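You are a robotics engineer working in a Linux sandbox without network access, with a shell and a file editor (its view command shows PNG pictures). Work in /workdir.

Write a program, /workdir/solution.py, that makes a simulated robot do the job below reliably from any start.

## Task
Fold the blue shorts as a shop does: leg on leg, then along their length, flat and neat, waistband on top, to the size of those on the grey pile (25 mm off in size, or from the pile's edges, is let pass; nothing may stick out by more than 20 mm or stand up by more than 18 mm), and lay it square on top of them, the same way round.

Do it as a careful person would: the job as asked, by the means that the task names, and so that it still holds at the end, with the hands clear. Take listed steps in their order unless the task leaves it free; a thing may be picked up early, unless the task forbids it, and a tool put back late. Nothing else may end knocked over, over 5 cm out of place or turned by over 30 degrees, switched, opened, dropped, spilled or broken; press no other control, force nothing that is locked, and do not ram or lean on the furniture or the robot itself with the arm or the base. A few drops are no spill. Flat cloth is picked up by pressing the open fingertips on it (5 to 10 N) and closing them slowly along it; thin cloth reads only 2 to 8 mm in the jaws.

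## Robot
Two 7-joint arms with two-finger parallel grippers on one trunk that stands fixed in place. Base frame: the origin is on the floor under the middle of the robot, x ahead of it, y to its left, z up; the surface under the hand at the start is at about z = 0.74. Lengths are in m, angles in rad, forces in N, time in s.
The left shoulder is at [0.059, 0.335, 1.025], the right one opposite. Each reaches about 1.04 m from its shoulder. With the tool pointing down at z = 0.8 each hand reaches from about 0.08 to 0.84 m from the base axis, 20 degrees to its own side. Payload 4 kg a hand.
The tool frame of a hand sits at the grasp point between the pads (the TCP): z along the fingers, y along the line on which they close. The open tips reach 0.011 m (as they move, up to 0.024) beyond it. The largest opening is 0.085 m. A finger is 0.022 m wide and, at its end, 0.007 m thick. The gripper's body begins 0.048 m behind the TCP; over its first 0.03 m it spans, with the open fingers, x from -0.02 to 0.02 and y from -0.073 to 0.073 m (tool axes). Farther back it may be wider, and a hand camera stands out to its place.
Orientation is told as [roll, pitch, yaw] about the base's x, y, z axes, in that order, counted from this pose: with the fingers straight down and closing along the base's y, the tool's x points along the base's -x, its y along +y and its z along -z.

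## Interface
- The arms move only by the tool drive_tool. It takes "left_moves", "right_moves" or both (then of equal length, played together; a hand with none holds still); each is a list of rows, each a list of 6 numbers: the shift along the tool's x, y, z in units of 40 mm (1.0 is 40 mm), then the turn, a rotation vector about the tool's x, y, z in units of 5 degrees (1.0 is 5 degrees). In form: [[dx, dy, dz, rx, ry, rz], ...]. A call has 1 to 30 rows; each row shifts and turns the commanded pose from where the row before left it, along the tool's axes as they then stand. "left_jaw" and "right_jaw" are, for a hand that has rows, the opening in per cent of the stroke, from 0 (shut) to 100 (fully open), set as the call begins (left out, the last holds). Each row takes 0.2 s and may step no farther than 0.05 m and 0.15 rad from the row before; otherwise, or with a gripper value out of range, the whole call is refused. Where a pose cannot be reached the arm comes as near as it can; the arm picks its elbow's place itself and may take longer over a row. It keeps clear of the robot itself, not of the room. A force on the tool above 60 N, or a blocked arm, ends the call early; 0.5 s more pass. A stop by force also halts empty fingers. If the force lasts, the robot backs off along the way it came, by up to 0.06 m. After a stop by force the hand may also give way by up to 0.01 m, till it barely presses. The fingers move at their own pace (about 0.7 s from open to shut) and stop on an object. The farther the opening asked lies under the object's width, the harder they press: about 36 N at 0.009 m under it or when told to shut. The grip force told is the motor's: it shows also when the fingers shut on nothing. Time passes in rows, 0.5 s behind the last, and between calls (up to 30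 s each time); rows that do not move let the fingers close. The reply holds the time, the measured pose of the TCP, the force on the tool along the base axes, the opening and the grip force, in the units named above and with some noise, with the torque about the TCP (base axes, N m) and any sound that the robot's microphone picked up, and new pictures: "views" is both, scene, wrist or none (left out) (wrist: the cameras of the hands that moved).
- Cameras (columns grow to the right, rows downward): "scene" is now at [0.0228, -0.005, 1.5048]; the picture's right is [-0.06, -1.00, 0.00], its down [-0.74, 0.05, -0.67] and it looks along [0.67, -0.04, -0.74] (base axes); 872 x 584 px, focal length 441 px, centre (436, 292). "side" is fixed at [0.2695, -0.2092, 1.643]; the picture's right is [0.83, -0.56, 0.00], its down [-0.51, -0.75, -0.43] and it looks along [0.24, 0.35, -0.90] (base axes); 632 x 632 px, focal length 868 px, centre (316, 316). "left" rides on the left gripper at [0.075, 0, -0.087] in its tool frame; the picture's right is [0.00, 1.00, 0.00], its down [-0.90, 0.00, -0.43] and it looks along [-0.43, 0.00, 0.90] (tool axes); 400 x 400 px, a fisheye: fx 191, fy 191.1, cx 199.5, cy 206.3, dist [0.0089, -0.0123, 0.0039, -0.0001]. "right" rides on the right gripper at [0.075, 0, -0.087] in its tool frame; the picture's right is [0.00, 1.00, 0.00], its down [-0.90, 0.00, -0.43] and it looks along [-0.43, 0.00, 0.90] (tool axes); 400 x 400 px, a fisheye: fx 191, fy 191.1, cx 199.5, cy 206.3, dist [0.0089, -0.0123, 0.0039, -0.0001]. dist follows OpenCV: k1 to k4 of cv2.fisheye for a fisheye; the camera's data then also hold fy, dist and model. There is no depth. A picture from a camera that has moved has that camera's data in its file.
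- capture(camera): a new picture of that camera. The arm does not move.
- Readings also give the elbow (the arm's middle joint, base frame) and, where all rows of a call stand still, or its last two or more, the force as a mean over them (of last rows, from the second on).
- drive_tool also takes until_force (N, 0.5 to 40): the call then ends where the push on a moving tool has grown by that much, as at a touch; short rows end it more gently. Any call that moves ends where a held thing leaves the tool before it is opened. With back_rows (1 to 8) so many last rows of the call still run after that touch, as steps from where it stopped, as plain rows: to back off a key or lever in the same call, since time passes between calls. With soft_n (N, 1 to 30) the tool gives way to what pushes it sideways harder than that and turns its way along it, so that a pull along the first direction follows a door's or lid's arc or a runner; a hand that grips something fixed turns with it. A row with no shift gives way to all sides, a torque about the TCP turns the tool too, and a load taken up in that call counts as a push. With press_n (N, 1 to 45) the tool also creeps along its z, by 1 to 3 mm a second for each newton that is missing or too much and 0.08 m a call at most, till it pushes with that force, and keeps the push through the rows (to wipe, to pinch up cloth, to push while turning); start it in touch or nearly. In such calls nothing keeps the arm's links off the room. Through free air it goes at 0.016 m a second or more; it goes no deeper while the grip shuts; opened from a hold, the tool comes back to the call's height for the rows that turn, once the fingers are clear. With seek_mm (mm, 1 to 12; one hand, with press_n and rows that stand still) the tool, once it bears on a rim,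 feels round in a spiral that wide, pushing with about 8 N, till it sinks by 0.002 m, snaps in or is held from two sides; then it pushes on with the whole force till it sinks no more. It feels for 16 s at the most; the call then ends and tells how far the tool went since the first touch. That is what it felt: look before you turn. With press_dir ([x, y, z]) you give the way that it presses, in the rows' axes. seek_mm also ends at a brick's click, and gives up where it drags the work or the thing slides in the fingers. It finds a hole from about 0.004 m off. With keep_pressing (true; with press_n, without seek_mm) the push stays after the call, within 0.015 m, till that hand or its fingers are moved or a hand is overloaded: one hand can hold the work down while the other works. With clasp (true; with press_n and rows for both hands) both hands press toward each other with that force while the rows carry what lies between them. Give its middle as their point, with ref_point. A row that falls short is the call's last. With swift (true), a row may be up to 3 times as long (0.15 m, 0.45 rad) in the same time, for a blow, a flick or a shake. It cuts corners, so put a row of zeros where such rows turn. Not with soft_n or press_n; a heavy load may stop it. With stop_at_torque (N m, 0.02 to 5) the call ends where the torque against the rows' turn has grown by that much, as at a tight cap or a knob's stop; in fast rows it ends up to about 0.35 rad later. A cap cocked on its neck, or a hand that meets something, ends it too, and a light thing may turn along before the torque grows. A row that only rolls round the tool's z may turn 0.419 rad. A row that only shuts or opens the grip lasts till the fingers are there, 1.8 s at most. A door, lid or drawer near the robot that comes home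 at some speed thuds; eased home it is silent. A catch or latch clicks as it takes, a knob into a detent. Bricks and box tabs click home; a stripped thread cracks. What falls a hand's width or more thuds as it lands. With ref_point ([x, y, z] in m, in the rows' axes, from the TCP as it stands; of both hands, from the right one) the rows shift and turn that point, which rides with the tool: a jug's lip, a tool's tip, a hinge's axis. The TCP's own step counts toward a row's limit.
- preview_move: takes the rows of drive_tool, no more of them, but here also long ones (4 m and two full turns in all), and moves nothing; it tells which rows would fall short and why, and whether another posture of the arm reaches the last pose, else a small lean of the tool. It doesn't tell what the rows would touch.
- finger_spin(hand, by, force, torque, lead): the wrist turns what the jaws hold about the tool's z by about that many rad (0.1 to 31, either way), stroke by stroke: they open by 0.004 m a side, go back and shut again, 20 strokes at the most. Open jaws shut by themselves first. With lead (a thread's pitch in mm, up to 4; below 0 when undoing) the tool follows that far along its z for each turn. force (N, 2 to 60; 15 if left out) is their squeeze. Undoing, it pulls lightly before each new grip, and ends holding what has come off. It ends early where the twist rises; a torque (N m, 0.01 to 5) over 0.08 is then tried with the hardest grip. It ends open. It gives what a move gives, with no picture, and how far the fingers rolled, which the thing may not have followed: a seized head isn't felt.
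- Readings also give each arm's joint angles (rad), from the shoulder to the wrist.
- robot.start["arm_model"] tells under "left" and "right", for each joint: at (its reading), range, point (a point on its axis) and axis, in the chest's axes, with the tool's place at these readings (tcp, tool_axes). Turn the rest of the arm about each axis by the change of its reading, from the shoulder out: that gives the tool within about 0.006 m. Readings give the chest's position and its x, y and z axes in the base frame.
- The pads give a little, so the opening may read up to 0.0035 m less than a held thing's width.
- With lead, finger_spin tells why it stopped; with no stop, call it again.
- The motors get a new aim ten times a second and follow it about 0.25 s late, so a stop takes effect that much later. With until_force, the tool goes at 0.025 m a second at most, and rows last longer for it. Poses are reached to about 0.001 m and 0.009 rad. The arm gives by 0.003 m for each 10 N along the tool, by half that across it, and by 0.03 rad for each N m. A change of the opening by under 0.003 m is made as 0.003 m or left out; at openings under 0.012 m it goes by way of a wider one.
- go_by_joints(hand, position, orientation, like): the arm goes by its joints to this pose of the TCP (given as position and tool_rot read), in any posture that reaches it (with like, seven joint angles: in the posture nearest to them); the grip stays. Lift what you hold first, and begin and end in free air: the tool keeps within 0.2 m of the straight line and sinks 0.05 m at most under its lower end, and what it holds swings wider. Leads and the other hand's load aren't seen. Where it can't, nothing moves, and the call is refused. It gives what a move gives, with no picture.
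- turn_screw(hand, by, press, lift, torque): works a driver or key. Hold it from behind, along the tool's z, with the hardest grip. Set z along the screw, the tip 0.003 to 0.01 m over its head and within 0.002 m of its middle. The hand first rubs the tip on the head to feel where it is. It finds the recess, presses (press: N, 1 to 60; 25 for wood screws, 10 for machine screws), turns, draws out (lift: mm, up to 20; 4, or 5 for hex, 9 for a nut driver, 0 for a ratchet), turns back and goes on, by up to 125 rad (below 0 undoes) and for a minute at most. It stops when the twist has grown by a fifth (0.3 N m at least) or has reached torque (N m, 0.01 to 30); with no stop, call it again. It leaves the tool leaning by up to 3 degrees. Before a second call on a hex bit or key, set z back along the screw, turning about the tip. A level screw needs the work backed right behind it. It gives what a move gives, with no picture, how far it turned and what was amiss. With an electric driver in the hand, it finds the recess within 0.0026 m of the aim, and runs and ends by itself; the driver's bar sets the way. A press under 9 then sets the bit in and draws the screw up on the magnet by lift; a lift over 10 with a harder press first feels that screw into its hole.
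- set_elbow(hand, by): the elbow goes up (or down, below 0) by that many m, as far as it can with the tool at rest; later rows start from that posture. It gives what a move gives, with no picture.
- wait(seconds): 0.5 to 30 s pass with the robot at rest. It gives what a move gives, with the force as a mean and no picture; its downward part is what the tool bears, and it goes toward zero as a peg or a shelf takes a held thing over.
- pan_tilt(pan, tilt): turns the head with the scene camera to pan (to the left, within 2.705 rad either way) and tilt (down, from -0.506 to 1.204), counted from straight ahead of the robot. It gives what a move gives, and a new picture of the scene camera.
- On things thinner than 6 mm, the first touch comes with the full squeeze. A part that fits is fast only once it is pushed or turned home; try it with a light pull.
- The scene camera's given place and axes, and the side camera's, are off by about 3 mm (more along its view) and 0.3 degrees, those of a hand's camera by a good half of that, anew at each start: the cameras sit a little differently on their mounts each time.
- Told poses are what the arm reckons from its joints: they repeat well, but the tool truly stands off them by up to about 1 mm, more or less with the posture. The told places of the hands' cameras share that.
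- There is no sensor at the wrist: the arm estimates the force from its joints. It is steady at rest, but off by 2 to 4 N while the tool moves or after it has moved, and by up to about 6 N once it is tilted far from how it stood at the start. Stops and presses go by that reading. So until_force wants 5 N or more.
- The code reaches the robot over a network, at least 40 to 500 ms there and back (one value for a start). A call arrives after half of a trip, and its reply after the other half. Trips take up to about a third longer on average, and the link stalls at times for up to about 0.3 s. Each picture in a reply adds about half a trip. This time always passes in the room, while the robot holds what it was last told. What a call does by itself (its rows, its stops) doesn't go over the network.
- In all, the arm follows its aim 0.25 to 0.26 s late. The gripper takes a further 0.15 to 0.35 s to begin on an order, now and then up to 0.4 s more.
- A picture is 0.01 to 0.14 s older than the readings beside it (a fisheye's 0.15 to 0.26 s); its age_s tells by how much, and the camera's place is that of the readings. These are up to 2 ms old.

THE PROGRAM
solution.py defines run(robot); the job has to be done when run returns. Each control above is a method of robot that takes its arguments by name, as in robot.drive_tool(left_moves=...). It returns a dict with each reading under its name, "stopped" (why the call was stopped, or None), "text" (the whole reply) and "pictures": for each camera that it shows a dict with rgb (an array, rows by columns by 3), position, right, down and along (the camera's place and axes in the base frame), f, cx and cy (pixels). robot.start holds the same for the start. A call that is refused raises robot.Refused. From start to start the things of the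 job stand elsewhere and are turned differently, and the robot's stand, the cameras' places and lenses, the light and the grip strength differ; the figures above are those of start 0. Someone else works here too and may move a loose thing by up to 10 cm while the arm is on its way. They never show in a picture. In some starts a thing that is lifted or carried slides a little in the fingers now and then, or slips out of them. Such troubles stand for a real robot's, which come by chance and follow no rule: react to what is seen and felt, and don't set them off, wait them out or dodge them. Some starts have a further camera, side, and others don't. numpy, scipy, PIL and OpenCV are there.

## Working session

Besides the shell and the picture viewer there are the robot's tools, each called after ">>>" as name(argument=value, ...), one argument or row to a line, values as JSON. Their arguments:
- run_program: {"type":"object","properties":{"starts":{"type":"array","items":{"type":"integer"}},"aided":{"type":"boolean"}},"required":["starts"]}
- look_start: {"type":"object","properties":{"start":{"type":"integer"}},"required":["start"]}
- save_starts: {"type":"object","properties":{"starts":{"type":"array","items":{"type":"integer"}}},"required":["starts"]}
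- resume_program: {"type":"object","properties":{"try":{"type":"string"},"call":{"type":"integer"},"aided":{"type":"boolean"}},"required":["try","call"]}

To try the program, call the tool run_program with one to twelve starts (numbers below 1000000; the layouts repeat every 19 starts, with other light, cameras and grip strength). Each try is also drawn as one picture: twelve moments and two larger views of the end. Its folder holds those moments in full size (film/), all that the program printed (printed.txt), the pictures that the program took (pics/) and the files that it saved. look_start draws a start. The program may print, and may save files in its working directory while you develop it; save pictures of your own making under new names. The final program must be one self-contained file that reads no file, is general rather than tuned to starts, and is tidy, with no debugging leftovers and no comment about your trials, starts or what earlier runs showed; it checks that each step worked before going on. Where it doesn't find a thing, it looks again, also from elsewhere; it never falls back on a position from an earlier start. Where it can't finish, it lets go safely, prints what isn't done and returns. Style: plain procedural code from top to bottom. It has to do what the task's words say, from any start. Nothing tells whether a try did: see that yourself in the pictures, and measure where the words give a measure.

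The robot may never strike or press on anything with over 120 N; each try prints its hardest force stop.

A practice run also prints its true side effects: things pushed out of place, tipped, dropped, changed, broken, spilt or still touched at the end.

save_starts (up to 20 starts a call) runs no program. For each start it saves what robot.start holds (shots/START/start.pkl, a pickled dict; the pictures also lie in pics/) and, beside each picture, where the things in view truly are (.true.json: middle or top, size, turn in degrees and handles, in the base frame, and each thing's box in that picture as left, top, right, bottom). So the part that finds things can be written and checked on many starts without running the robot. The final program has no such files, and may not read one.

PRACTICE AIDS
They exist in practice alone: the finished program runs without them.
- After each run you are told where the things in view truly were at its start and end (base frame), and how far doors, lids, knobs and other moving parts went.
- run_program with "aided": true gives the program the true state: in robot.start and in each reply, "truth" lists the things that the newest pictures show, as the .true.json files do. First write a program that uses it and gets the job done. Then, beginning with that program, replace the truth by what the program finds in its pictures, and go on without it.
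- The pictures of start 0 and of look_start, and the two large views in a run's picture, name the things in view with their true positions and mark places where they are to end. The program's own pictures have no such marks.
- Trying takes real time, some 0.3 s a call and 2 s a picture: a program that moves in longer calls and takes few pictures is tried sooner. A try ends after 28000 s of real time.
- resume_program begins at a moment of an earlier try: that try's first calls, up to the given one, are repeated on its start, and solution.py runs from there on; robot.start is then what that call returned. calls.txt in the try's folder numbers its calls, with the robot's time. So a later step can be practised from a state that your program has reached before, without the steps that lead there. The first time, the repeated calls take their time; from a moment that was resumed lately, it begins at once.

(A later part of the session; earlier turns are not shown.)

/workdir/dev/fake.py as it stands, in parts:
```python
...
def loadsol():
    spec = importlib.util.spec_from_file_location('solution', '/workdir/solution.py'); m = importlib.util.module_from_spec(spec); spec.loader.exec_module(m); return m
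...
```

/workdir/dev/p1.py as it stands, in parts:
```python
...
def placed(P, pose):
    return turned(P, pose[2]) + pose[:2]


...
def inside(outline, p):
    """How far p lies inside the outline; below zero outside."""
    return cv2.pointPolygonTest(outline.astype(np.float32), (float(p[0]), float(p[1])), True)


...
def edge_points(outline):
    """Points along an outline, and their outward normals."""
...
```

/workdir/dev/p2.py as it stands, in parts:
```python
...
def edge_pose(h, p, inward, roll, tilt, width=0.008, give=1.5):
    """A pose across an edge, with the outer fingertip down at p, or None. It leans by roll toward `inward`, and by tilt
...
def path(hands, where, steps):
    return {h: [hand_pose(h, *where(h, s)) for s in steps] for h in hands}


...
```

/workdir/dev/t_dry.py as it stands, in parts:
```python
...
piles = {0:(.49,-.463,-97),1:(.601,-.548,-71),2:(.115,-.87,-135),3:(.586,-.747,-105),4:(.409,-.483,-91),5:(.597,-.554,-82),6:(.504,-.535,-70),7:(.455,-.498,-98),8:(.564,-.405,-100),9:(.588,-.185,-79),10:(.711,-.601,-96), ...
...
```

View /workdir/dev/v.png

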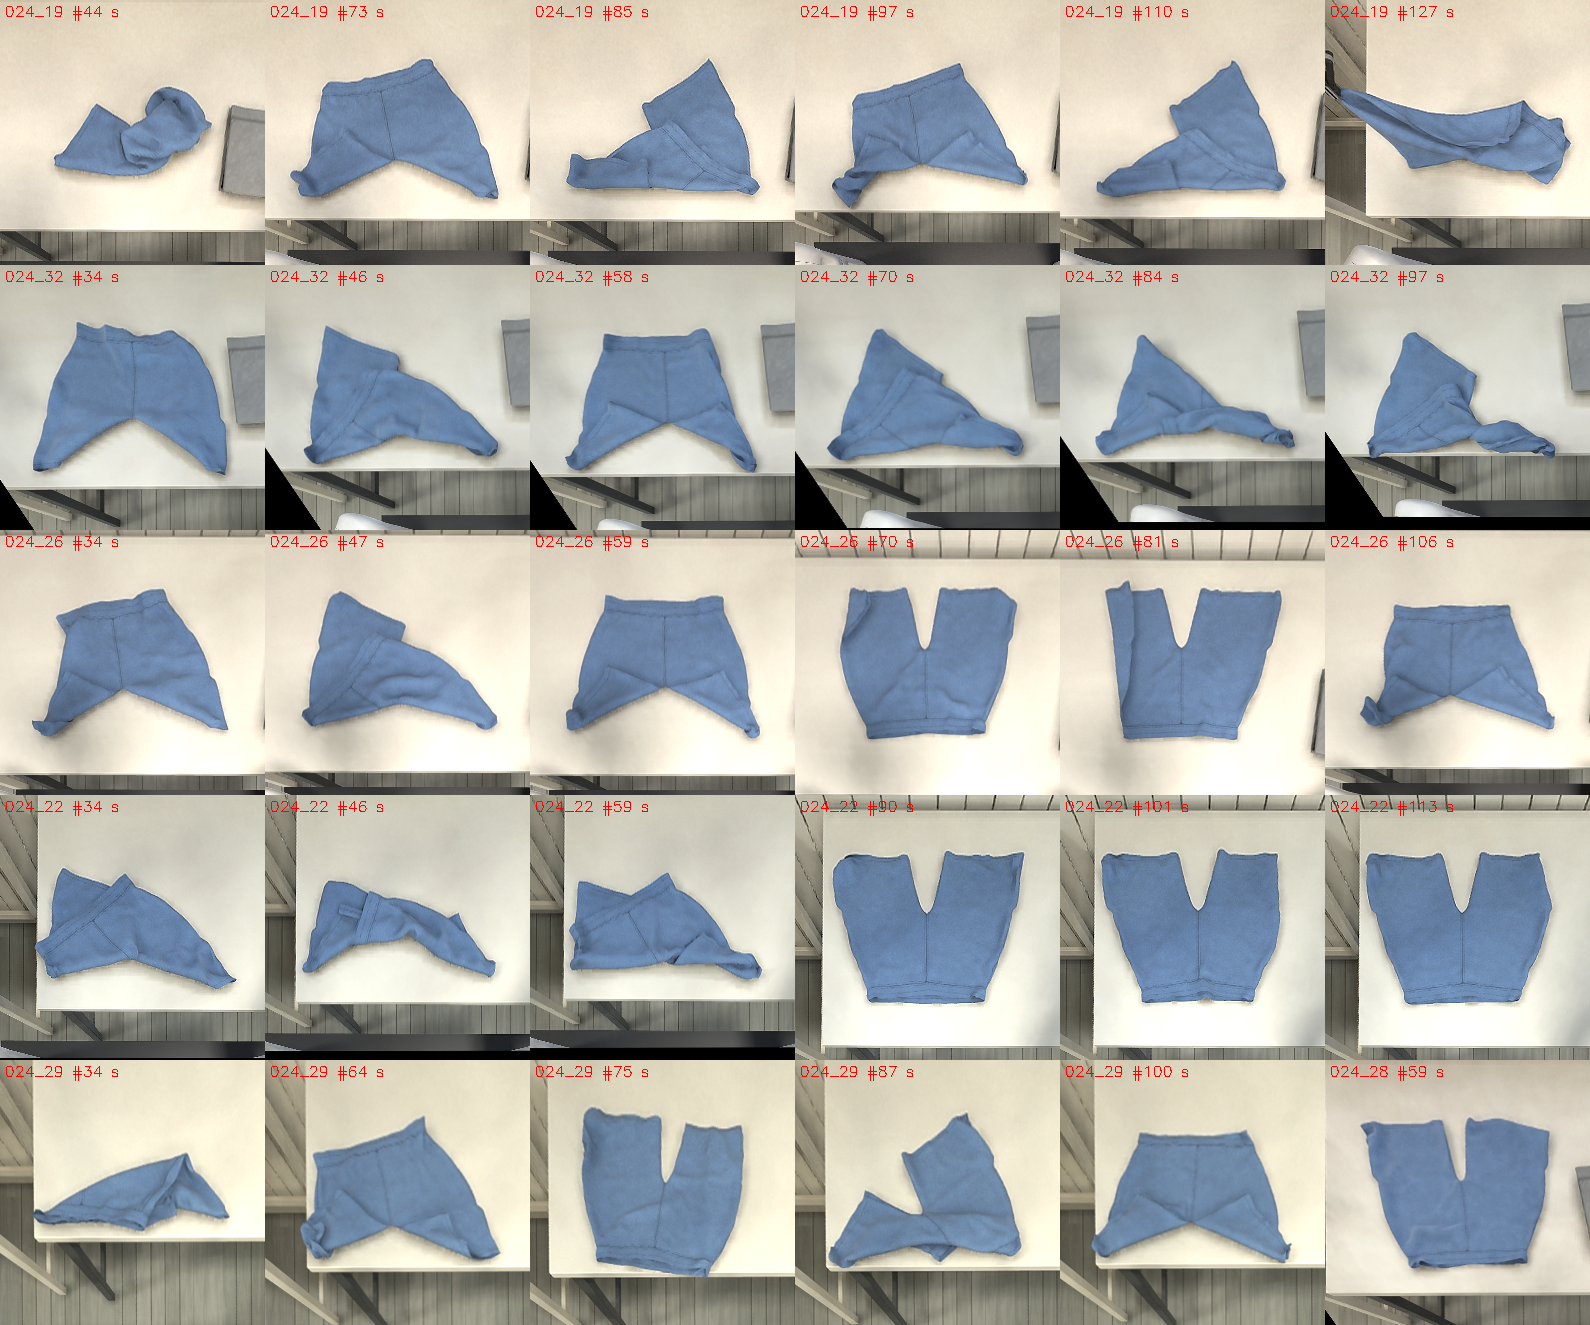

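```bash
cd /workdir; cat > dev/t_far.py <<'E'
import sys; sys.path.insert(0,'/workdir/dev')
from fake import loadsol
import numpy as np
m=loadsol()
from t_dry import piles
mid={3:.015,10:.125,11:.095,12:.08,16:.085,1:.09,5:.07,14:.14,15:.09}; wx={3:.395,10:.48,11:.396,12:.4,16:.39,1:.39,5:.39,14:.44,15:.39}
fr=m.first_reached
for stretch in (0.70,0.715):
  m.first_reached=lambda h,Q,s=stretch: fr(h,Q,s)
  for s in (16,11,12,10,3,1,5,15,14):
    x,y,a=piles[s]; pile=np.array([x,y,np.radians(a+90)])
    out=[]
    for first in (0.19,0.16):
        for d in np.arange(0,0.5,0.01):
            p=np.array([*m.placed([0,d],pile),pile[2]])
            def laying(h,t):
                xx=first+(-0.095-first)*t; z=m.PILE_Z+0.012+(0.258)*(1-t)**1.35
                return m.edge_pose(h,[*m.placed([xx,{'left':0.112,'right':-0.1}[h]],p),z],p[2],0.9*t,{'left':0.6,'right':-0.15}[h])
            if all(laying(h,t) is not None for h in m.HANDS for t in (0,.5,1)): break
        pk=np.array([wx[s]+0.41,mid[s]-0.155,0.])
        gap=min(-m.inside(m.placed(m.FOLDED,pk),q) for q in m.placed(m.edge_points(m.FOLDED)[0],p))
        fing=-m.inside(m.placed(m.FOLDED,p),m.placed([-0.15,-0.1],pk))
        out.append('first %.2f d %.2f gap %.3f finger %.3f'%(first,d,gap,fing))
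    print(stretch,s,*out,sep=' | ')
E
python3 dev/t_far.py; cat shots/3/pics/*scene.true.json | head -c 1500; ls shots/2/pics
```

```text
0.7 | 16 | first 0.19 d 0.20 gap -0.018 finger 0.010 | first 0.16 d 0.14 gap 0.042 finger 0.070
0.7 | 11 | first 0.19 d 0.25 gap 0.011 finger 0.042 | first 0.16 d 0.20 gap 0.061 finger 0.092
0.7 | 12 | first 0.19 d 0.49 gap -0.088 finger -0.027 | first 0.16 d 0.36 gap -0.096 finger -0.027
0.7 | 10 | first 0.19 d 0.32 gap -0.037 finger -0.004 | first 0.16 d 0.26 gap 0.023 finger 0.056
0.7 | 3 | first 0.19 d 0.48 gap -0.107 finger -0.071 | first 0.16 d 0.40 gap -0.069 finger -0.048
0.7 | 1 | first 0.19 d 0.00 gap 0.157 finger 0.194 | first 0.16 d 0.00 gap 0.157 finger 0.194
0.7 | 5 | first 0.19 d 0.01 gap 0.147 finger 0.193 | first 0.16 d 0.00 gap 0.157 finger 0.203
0.7 | 15 | first 0.19 d 0.00 gap 0.100 finger 0.149 | first 0.16 d 0.00 gap 0.100 finger 0.149
0.7 | 14 | first 0.19 d 0.00 gap 0.121 finger 0.166 | first 0.16 d 0.00 gap 0.121 finger 0.166
0.715 | 16 | first 0.19 d 0.17 gap 0.012 finger 0.040 | first 0.16 d 0.11 gap 0.072 finger 0.100
0.715 | 11 | first 0.19 d 0.22 gap 0.041 finger 0.072 | first 0.16 d 0.17 gap 0.091 finger 0.122
0.715 | 12 | first 0.19 d 0.41 gap -0.109 finger -0.027 | first 0.16 d 0.31 gap -0.054 finger -0.026
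0.715 | 10 | first 0.19 d 0.29 gap -0.007 finger 0.026 | first 0.16 d 0.23 gap 0.053 finger 0.086
0.715 | 3 | first 0.19 d 0.43 gap -0.095 finger -0.071 | first 0.16 d 0.36 gap -0.032 finger -0.008
0.715 | 1 | first 0.19 d 0.00 gap 0.157 finger 0.194 | first 0.16 d 0.00 gap 0.157 finger 0.194
0.715 | 5 | first 0.19 d 0.00 gap 0.157 finger 0.203 | first 0.16 d 0.00 gap 0.157 finger 0.203
0.715 | 15 | first 0.19 d 0.00 gap 0.100 finger 0.149 | first 0.16 d 0.00 gap 0.100 finger 0.149
0.715 | 14 | first 0.19 d 0.00 gap 0.121 finger 0.166 | first 0.16 d 0.00 gap 0.121 finger 0.166
{"time_s": 0.0, "things": [{"name": "blue shorts", "centre": [0.528, -0.225, 0.769], "corners": [[0.465, -0.105, 0.741], [0.404, -0.292, 0.741], [0.567, -0.346, 0.752], [0.65, -0.132, 0.75]], "top_z": 0.829, "own_corners": [[0.457, -0.162, 0.748], [0.444, -0.278, 0.741], [0.602, -0.248, 0.742], [0.502, -0.13, 0.745]], "lies_open": 0.2, "neck": [0.608, -0.142, 0.742], "box": [354, 253, 455, 329]}]}000_left.json
000_left.png
000_left.true.json
000_right.json
000_right.png
000_right.true.json
000_scene.json
000_scene.png
000_scene.true.json
000_side.json
000_side.png
000_side.true.json
```

View /workdir/runs/024_start27/film.png

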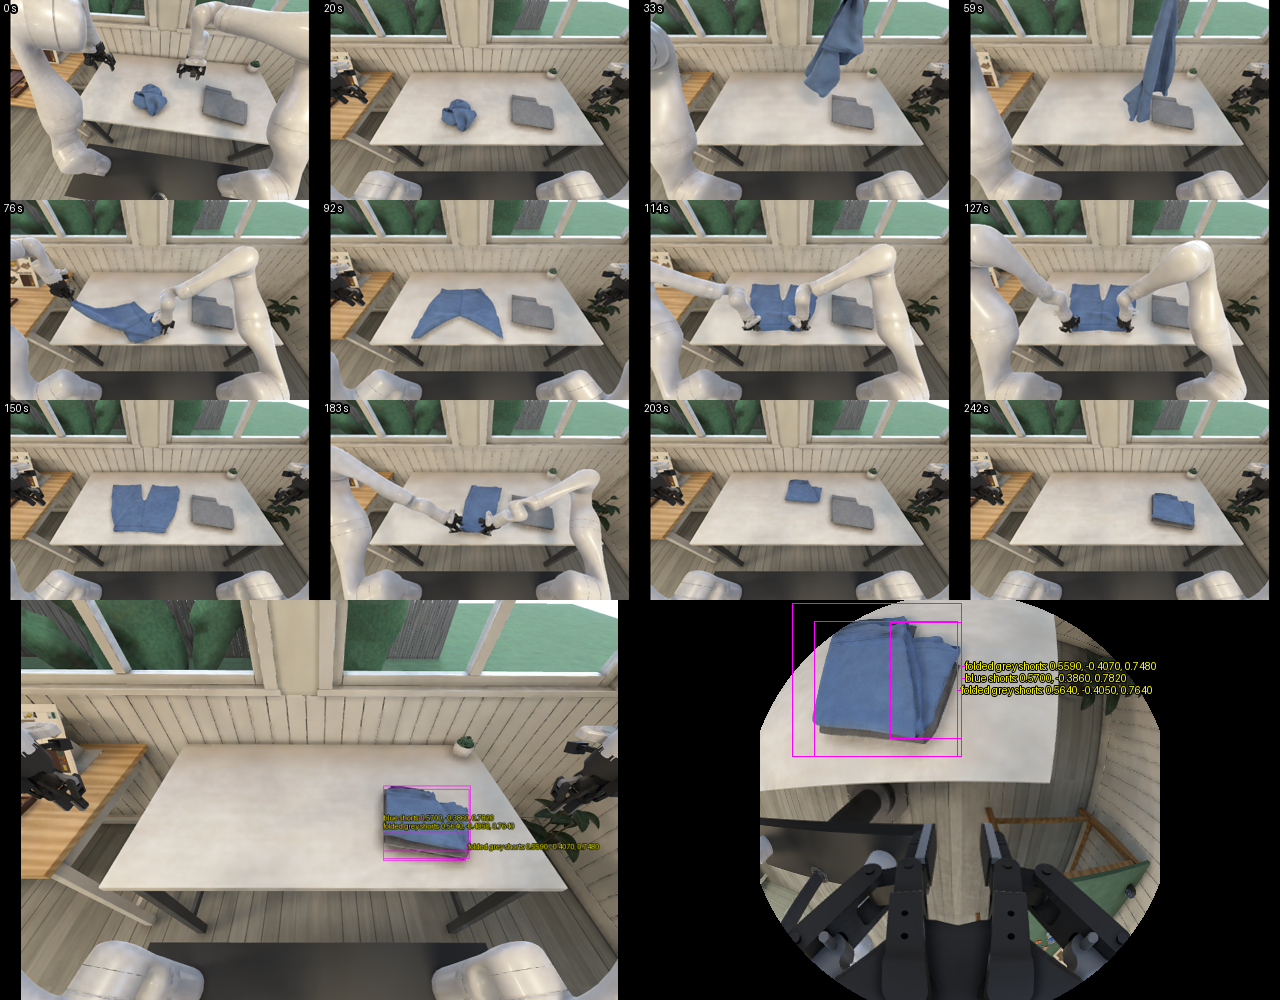

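```bash
cd /workdir; cat > dev/t_far.py <<'E'
import sys; sys.path.insert(0,'/workdir/dev')
from fake import loadsol
import numpy as np
m=loadsol()
from t_dry import piles
mid={3:.015,10:.125,11:.095,12:.08,16:.085,5:.07}; wx={3:.395,10:.48,11:.396,12:.4,16:.39,5:.39}; near={3:.26,10:.46,11:.37,12:.37,16:.31,5:.36}
for R in (0.2,0.3,0.45):
  for s in (16,11,12,10,3,5):
    x,y,a=piles[s]; pile=np.array([x,y,np.radians(a+90)])
    out=[]
    for first in (0.19,0.165):
        for d in np.arange(0,0.5,0.01):
            th=d/R
            p=np.array([*m.placed([R*(np.cos(th)-1),R*np.sin(th)],pile),pile[2]+th])
            def laying(h,t):
                xx=first+(-0.095-first)*t; z=m.PILE_Z+0.012+(0.258)*(1-t)**1.35
                return m.edge_pose(h,[*m.placed([xx,{'left':0.112,'right':-0.1}[h]],p),z],p[2],0.9*t,{'left':0.6,'right':-0.15}[h])
            if all(laying(h,t) is not None for h in m.HANDS for t in (0,.5,1)): break
        pk=np.array([wx[s]+0.41,mid[s]-0.155,0.])
        gap=min(-m.inside(m.placed(m.FOLDED,pk),q) for q in m.placed(m.edge_points(m.FOLDED)[0],p))
        fing=-m.inside(m.placed(m.FOLDED,p),m.placed([-0.15,-0.1],pk))
        out.append('first %.2f d %.2f th %.2f gap %.3f finger %.3f edge %.3f'%(first,d,th,gap,fing,m.placed(m.FOLDED,p)[:,0].min()-near[s]))
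    print(R,s,*out,sep=' | ')
E
python3 dev/t_far.py; grep -E "TRUTH|SETUP|pile" runs/*_start2/log.txt | head; cat shots/2/pics/*scene.true.json | head -c 900
```

```text
0.2 | 16 | first 0.19 d 0.06 th 0.30 gap 0.099 finger 0.155 edge 0.187 | first 0.17 d 0.05 th 0.25 gap 0.114 finger 0.166 edge 0.196
0.2 | 11 | first 0.19 d 0.08 th 0.40 gap 0.146 finger 0.201 edge 0.103 | first 0.17 d 0.07 th 0.35 gap 0.159 finger 0.216 edge 0.111
0.2 | 12 | first 0.19 d 0.10 th 0.50 gap 0.124 finger 0.179 edge 0.109 | first 0.17 d 0.10 th 0.50 gap 0.124 finger 0.179 edge 0.109
0.2 | 10 | first 0.19 d 0.10 th 0.50 gap 0.144 finger 0.179 edge 0.052 | first 0.17 d 0.09 th 0.45 gap 0.154 finger 0.194 edge 0.060
0.2 | 3 | first 0.19 d 0.13 th 0.65 gap 0.161 finger 0.185 edge 0.134 | first 0.17 d 0.13 th 0.65 gap 0.161 finger 0.185 edge 0.134
0.2 | 5 | first 0.19 d 0.01 th 0.05 gap 0.143 finger 0.187 edge 0.073 | first 0.17 d 0.00 th 0.00 gap 0.157 finger 0.203 edge 0.082
0.3 | 16 | first 0.19 d 0.08 th 0.27 gap 0.082 finger 0.136 edge 0.194 | first 0.17 d 0.07 th 0.23 gap 0.095 finger 0.147 edge 0.200
0.3 | 11 | first 0.19 d 0.10 th 0.33 gap 0.131 finger 0.188 edge 0.113 | first 0.17 d 0.09 th 0.30 gap 0.143 finger 0.200 edge 0.119
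0.3 | 12 | first 0.19 d 0.13 th 0.43 gap 0.100 finger 0.156 edge 0.123 | first 0.17 d 0.12 th 0.40 gap 0.113 finger 0.167 edge 0.129
0.3 | 10 | first 0.19 d 0.12 th 0.40 gap 0.127 finger 0.170 edge 0.065 | first 0.17 d 0.11 th 0.37 gap 0.139 finger 0.185 edge 0.072
0.3 | 3 | first 0.19 d 0.16 th 0.53 gap 0.130 finger 0.164 edge 0.153 | first 0.17 d 0.15 th 0.50 gap 0.141 finger 0.178 edge 0.160
0.3 | 5 | first 0.19 d 0.01 th 0.03 gap 0.144 finger 0.189 edge 0.076 | first 0.17 d 0.00 th 0.00 gap 0.157 finger 0.203 edge 0.082
0.45 | 16 | first 0.19 d 0.10 th 0.22 gap 0.067 finger 0.117 edge 0.204 | first 0.17 d 0.08 th 0.18 gap 0.092 finger 0.137 edge 0.206
0.45 | 11 | first 0.19 d 0.12 th 0.27 gap 0.116 finger 0.172 edge 0.125 | first 0.17 d 0.11 th 0.24 gap 0.128 finger 0.183 edge 0.129
0.45 | 12 | first 0.19 d 0.16 th 0.36 gap 0.078 finger 0.130 edge 0.143 | first 0.17 d 0.15 th 0.33 gap 0.090 finger 0.140 edge 0.147
0.45 | 10 | first 0.19 d 0.15 th 0.33 gap 0.101 finger 0.150 edge 0.075 | first 0.17 d 0.13 th 0.29 gap 0.124 finger 0.174 edge 0.085
0.45 | 3 | first 0.19 d 0.19 th 0.42 gap 0.106 finger 0.150 edge 0.177 | first 0.17 d 0.18 th 0.40 gap 0.117 finger 0.162 edge 0.182
0.45 | 5 | first 0.19 d 0.01 th 0.02 gap 0.145 finger 0.191 edge 0.077 | first 0.17 d 0.00 th 0.00 gap 0.157 finger 0.203 edge 0.082
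[7| 24.2|  27]    TRUTH 0.829 0.2 [[0.514, -0.498, 0.748], [0.404, -0.538, 0.741], [0.502, -0.666, 0.742], [0.563, -0.524, 0.745]] [0.599, -0.624, 0.742]
[8| 25.6|  29]    TRUTH 0.829 0.2 [[0.514, -0.498, 0.748], [0.404, -0.538, 0.741], [0.502, -0.666, 0.742], [0.563, -0.524, 0.745]] [0.599, -0.624, 0.742]
[9| 27.1|  32]    TRUTH 0.829 0.2 [[0.514, -0.498, 0.748], [0.404, -0.538, 0.741], [0.502, -0.666, 0.742], [0.563, -0.524, 0.745]] [0.599, -0.624, 0.742]
{"time_s": 0.0, "things": [{"name": "blue shorts", "centre": [0.489, -0.59, 0.769], "corners": [[0.569, -0.48, 0.741], [0.374, -0.509, 0.741], [0.398, -0.678, 0.752], [0.635, -0.641, 0.742]], "top_z": 0.829, "own_corners": [[0.514, -0.498, 0.748], [0.404, -0.538, 0.741], [0.502, -0.666, 0.742], [0.563, -0.524, 0.745]], "lies_open": 0.2, "neck": [0.599, -0.624, 0.742], "box": [315, 186, 399, 261]}]}
```

>>> look_start(
  start=2,
)

```text
t: 0.0
left_position: [0.3737, -0.0444, 1.0968]
left_tool_rot: [-0.001, 0.0, 0.002]
left_force: [0.0, 0.0, 0.0]
left_wrist_torque: [0.0, 0.0, 0.0]
left_gripper_width: 0.0851
left_finger_force: 0.1
left_joint angles: [0.894, 0.424, 0.042, 1.152, -0.017, 1.566, 2.285]
left_elbow: [0.1729, 0.1979, 1.4081]
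right_position: [0.4955, -0.5192, 1.0497]
right_tool_rot: [-0.002, -0.002, 0.002]
right_force: [0.0, 0.0, 0.0]
right_wrist_torque: [0.0, 0.0, 0.0]
right_gripper_width: 0.0851
right_finger_force: 0.1
right_joint angles: [0.073, 0.464, 0.789, 1.36, -0.326, 1.449, -2.44]
right_elbow: [0.2521, -0.323, 1.3991]
chest position: [-0.0, -0.0001, 1.0248]
chest axes: [[1.0, 0.0, 0.0], [0.0, 1.0, 0.0], [0.0, 0.0, 1.0]]
head pan, tilt: [-1.086, 0.998]
pictures: runs/025_start2/pics/000_scene.png, runs/025_start2/pics/000_right.png, runs/025_start2/pics/000_left.png, runs/025_start2/pics/000_side.png
```

```bash
cd /workdir/dev; wc -l *.py; cat dbg.py; cat p1.py
```

```text
    16 abs.py
   169 base.py
    19 cam.py
    26 clear.py
    26 dbg.py
    49 dry.py
    50 dry0.py
    17 e1.py
    56 e2.py
    82 e3.py
   154 e4.py
   191 e5.py
    22 e6.py
    31 e_arm.py
     7 ed.py
    14 ends.py
    48 fake.py
    16 lays.py
    56 lib0.py
   149 lib1.py
    64 lib2.py
    63 lib3.py
    22 marks.py
    14 mont.py
   199 motion.py
   298 old2_p2.py
   249 old2_p3.py
   220 old3_p1.py
   370 old3_p2.py
   316 old3_p3.py
   206 old_p1.py
   298 old_p2.py
   249 old_p3.py
   220 p1.py
   374 p2.py
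   344 p3.py
    28 pick.py
    23 seq.py
    45 stage.py
    18 t_dry.py
    37 t_e5.py
    23 t_far.py
    25 t_fit.py
    20 t_flat.py
    26 t_half.py
    22 t_hips.py
    30 t_pile.py
    19 t_pile2.py
    27 t_pile3.py
    25 t_pile4.py
    37 t_table.py
    18 t_x.py
    22 t_x3.py
   114 x1.py
   142 x2.py
    77 x3.py
    25 x4.py
  5507 total
import os, time
T0 = time.time()

def say(*a):
    with open('log.txt', 'a') as f:
        print('[%d|%5.1f|%4.0f]' % (STATE.get('n', 0), STATE.get('t', 0), time.time() - T0), *[np.round(np.asarray(x, float), 3).tolist() if isinstance(x, (np.ndarray, float, np.floating)) else x for x in a], file=f)

def log_reply(r):
    STATE['n'] = STATE.get('n', -1) + 1
    if r.get('pictures'):
        say('PIC')
        for o in r.get('truth') or []:
            if 'blue' in o['name']: STATE['T'] = o; say('   TRUTH', o['top_z'], o['lies_open'], o['own_corners'], o['neck'], o['corners'])
            if 'grey' in o['name'] and o['centre'][2] > 0.756: STATE['P'] = np.array([*o['centre'][:2], np.radians(o['yaw'] + 90)])

def log_drive(r, poses, kw):
    say('  drive', len(list(poses.values())[0]), ' '.join('%s=%s' % (k[:7], v if isinstance(v, (str, bool, list)) else round(v)) for k, v in kw.items()), r['stopped'] or '', *[(h[0], np.round(AIM[h], 3).tolist(), r[h + '_force'], r[h + '_gripper_width'], np.round(r[h + '_joint angles'], 1)[[0, 2, 6]].tolist()) for h in poses])
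    for l in r['text'].split('\n'):
        if 'reach' in l or 'sound' in l or 'clear' in l or 'short by' in l: say('     !', l)

class Done(Exception):
    pass

def start_number():
    return int(os.getcwd().split('start')[-1])
V = {}
import cv2
import numpy as np
from scipy.ndimage import map_coordinates
from scipy.optimize import minimize
from scipy.spatial.transform import Rotation as Rot

HANDS = ('left', 'right')
SIDE = {'left': 1., 'right': -1.}
SHOULDER = {'left': np.array([0.059, 0.335, 1.025]), 'right': np.array([0.059, -0.335, 1.025])}
HEAD = np.array([0.02, 0., 1.5])
DOWN = np.diag([1., -1., -1.])
TABLE_Z = 0.74
PILE_Z = TABLE_Z + 0.032

# Outlines run clockwise. The shorts' frame: origin in the middle of the waistband, legs along +x.
MIRROR = np.array([1, -1])
SEAM = np.array([(0, .178), (.04, .18), (.10, .212), (.18, .245), (.27, .272), (.455, .305)])
INSEAM = np.array([(.455, .045), (.31, .027), (.282, .016), (.27, 0)])
HIPS = np.vstack([SEAM[4::-1] * MIRROR, SEAM[:5]])
HALF = np.vstack([[(0, 0)], INSEAM[::-1] * MIRROR, SEAM[::-1] * MIRROR, [(0, 0)]])
# Folded shorts about their middle: waistband at +x, the fold across the legs at -x, the seat at +y.
FOLDED = np.array([(.136, .155), (.131, -.045), (.086, -.047), (.064, -.06), (.062, -.136), (.046, -.153),
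                   (-.10, -.139), (-.136, -.123), (-.135, .156), (.136, .155)])
NOTCH = 2.27    # the direction from the notch beside the waistband to the middle

# Pictures are mapped onto this grid, a view from straight above.
CELL = 0.002
GX, GY = np.meshgrid(np.arange(1.3, 0.0, -CELL), np.arange(1.0, -1.1, -CELL), indexing='ij')
GRID = np.stack([GX, GY], -1)

STATE = {}      # the newest readings
AIM = {}        # each hand's commanded pose: x, y, z, lean toward x, lean toward y, yaw
HELD = set()    # the hands that hold cloth
ROOM = {}       # the table's and the pile's places


class Lost(Exception):
    """A step did not work."""


class Spoiled(Lost):
    """The shorts do not lie as the step needs them."""


# ---------------------------------------------------------------- plane geometry

def unit(v):
    v = np.asarray(v, float)
    return v / (np.linalg.norm(v, axis=-1, keepdims=True) + 1e-12)


def heading(a):
    return np.stack([np.cos(a), np.sin(a)], -1)


def angle(v):
    return np.arctan2(v[..., 1], v[..., 0])


def wrap(a):
    return (a + np.pi) % (2 * np.pi) - np.pi


def turned(P, a):
    return np.asarray(P) @ np.array([heading(a), heading(a + np.pi / 2)])


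def placed(P, pose):
    return turned(P, pose[2]) + pose[:2]


def local(P, pose):
    return turned(np.asarray(P) - pose[:2], -pose[2])


def on_table(u, v):
    """The point u away from the robot and v to its left, along the table's edges."""
    return turned([u, v], ROOM['turn'])


def extreme(P, direction):
    s = P @ heading(direction)
    return P[s > s.max() - 0.004].mean(0)


def outward(P, p):
    """The direction in which the tip p of the point set P points."""
    return angle(p - P[np.linalg.norm(P - p, axis=1) < 0.05].mean(0))


def filled(P, p):
    """How much of a small circle round p the point set P fills: a quarter at a square corner."""
    return (np.linalg.norm(P - p, axis=1) < 0.045).sum() * CELL ** 2 / (np.pi * 0.045 ** 2)


def bounds(P):
    return np.percentile(P, [0.1, 99.9], axis=0)


def inside(outline, p):
    """How far p lies inside the outline; below zero outside."""
    return cv2.pointPolygonTest(outline.astype(np.float32), (float(p[0]), float(p[1])), True)


def floor(p):
    """The height of what bears the cloth at p."""
    return PILE_Z if inside(FOLDED, local(p[:2], ROOM['pile'])) > -0.025 else TABLE_Z


# ---------------------------------------------------------------- seeing

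def project(c, P):
    d = np.asarray(P, float) - c['position']
    x, y, z = d @ c['right'], d @ c['down'], d @ c['along']
    if c.get('model') == 'fisheye':
        r = np.hypot(x, y) + 1e-12
        t, k = np.arctan2(r, z), c['dist']
        s = t * (1 + k[0] * t ** 2 + k[1] * t ** 4 + k[2] * t ** 6 + k[3] * t ** 8) / r
        return np.stack([c['cx'] + c['f'] * x * s, c['cy'] + c['fy'] * y * s], -1)
    z = np.maximum(z, 1e-6)
    return np.stack([c['cx'] + c['f'] * x / z, c['cy'] + c['f'] * y / z], -1)


def from_above(c, z, image=None, border=0):
    px = project(c, np.dstack([GRID, np.full_like(GX, z)])).astype(np.float32)
    return cv2.remap(c['rgb'] if image is None else image, px[..., 0], px[..., 1], cv2.INTER_LINEAR, borderValue=border)


def sample(image, P):
    return map_coordinates(image, [(GX[0, 0] - P[..., 0]) / CELL, (GY[0, 0] - P[..., 1]) / CELL], order=1, mode='nearest')


def area(mask):
    return mask.sum() * CELL ** 2


def blue(rgb):
    f = cv2.GaussianBlur(rgb, (0, 0), 0.8).astype(np.float32)
    return ((f[..., 2] - f[..., 0]) / (f[..., 2] + f[..., 0] + 12) > 0.13) & (f[..., 2] > f[..., 1])


def shorts_mask(c, z=TABLE_Z + 0.006):
    """Where the shorts lie: the largest blue patch, and those that a finger in the view may have cut off from it."""
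    m = cv2.morphologyEx(blue(from_above(c, z)).astype(np.uint8), cv2.MORPH_OPEN, np.ones((3, 3), np.uint8))
    n, labels = cv2.connectedComponents(cv2.dilate(m, np.ones((31, 31), np.uint8)))
    return (m > 0) & (labels == np.argmax(np.bincount(labels[m > 0], minlength=n)))


def edge_points(outline):
    """Points along an outline, and their outward normals."""
    P, N = [], []
    for a, b in zip(outline[:-1], outline[1:]):
        n = max(1, round(np.linalg.norm(b - a) / 0.01))
        P += [a + (b - a) * (i + 0.5) / n for i in range(n)]
        N += [turned(unit(b - a), np.pi / 2)] * n
    return np.array(P), np.array(N)


def fit(image, outline, around, span, reach=0.015):
    """The pose at which the image is brightest inside the outline and darkest outside, and that contrast."""
    P, N = edge_points(outline)
    mid = P.mean(0)
    image = image.astype(np.float32)
    coarse = cv2.GaussianBlur(image, (0, 0), 3)[::4, ::4]
    best = (-np.inf,)
    for a in around + np.radians(np.arange(-span, span + 1, 5)):
        kernel = np.zeros((121, 121), np.float32)
        for sign in (1, -1):
            i, j = np.round(60 - turned(P - mid - sign * reach * N, a) / (4 * CELL)).astype(int).T
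            np.add.at(kernel, (i, j), sign / len(P))
        match = cv2.filter2D(coarse, -1, kernel, borderType=cv2.BORDER_REPLICATE)
        i, j = np.unravel_index(match.argmax(), match.shape)
        best = max(best, (match[i, j], *GRID[4 * i, 4 * j], a))
    soft = cv2.GaussianBlur(image, (0, 0), 2)

    def contrast(x, d):
        return sample(soft, placed(P - mid - d * N, x)) - sample(soft, placed(P - mid + d * N, x))

    simplex = best[1:] + np.vstack([np.zeros(3), np.diag([.008, .008, .04])])
    x = minimize(lambda x: -np.mean([contrast(x, k * reach) for k in (.25, .6, 1)]), simplex[0], method='Nelder-Mead',
                 options={'initial_simplex': simplex, 'xatol': 3e-4}).x
    return np.array([*placed(-mid, x), x[2]]), contrast(x, max(reach, 0.008))


def find_table(c, heap):
    """The table's turn, and where its near and its left edge lie."""
    grey = np.log(cv2.GaussianBlur(c['rgb'].astype(np.float32).mean(2), (0, 0), 1.2) + 8)
    edges = np.hypot(cv2.Sobel(grey, cv2.CV_32F, 1, 0), cv2.Sobel(grey, cv2.CV_32F, 0, 1)) / 8
    edges, grey = from_above(c, TABLE_Z, edges, 1.), from_above(c, TABLE_Z, grey)
    ring = abs(np.linalg.norm(GRID - heap, axis=2) - 0.2) < 0.04
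    plain = (edges < 0.018) & (grey > np.percentile(grey[ring], 70) - 0.55)
    n, labels = cv2.connectedComponents(cv2.morphologyEx(plain.astype(np.uint8), cv2.MORPH_OPEN, np.ones((7, 7), np.uint8)), connectivity=4)
    top = labels == 1 + np.argmax(np.bincount(labels[ring], minlength=n)[1:])
    soft = cv2.GaussianBlur(top.astype(np.float32), (0, 0), 3)
    rim = top & ~cv2.erode(top.astype(np.uint8), np.ones((3, 3), np.uint8)).astype(bool)
    P, N = GRID[rim], -unit(np.dstack([cv2.Sobel(soft, cv2.CV_32F, 0, 1), cv2.Sobel(soft, cv2.CV_32F, 1, 0)])[rim])

    def line(inward, least):
        n = heading(inward)
        votes, at = np.histogram((P - heap)[N @ n > 0.9] @ n, np.arange(-1.2, -least, 0.004))
        votes = np.convolve(votes, [1, 2, 1], 'same')
        return votes.max(), at[votes.argmax()] + 0.002 + heap @ n

    turn = max(np.radians(np.arange(-70, 70, 0.5)), key=lambda a: line(a, 0.1)[0])
    return {'turn': turn, 'near': line(turn, 0.1)[1], 'left': -line(turn - np.pi / 2, 0.25)[1]}


def find_pile(c):
    """The pose of the grey pile in this picture, or None."""
    rgb = from_above(c, PILE_Z - 0.01)
    grey = np.log(rgb.astype(np.float32).mean(2) + 8)
    U = turned(GRID, -ROOM['turn'])
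    seen = (abs(U[..., 0] - ROOM['near'] - 0.37) < 0.36) & (abs(U[..., 1] - ROOM['left'] + 0.75) < 0.73) & (rgb.max(2) > 0) & ~blue(rgb)
    if not seen.any():
        return None
    dark = np.median(grey[seen]) - grey
    pose, contrast = fit(np.where(seen & (dark < 1.3), np.clip(dark, -0.3, 0.8), 0), FOLDED, ROOM['turn'], 45, 0.006)
    say('pile', pose, np.percentile(contrast, 30), STATE.get('P'))
    return pose if np.percentile(contrast, 30) > 0.08 else None
```

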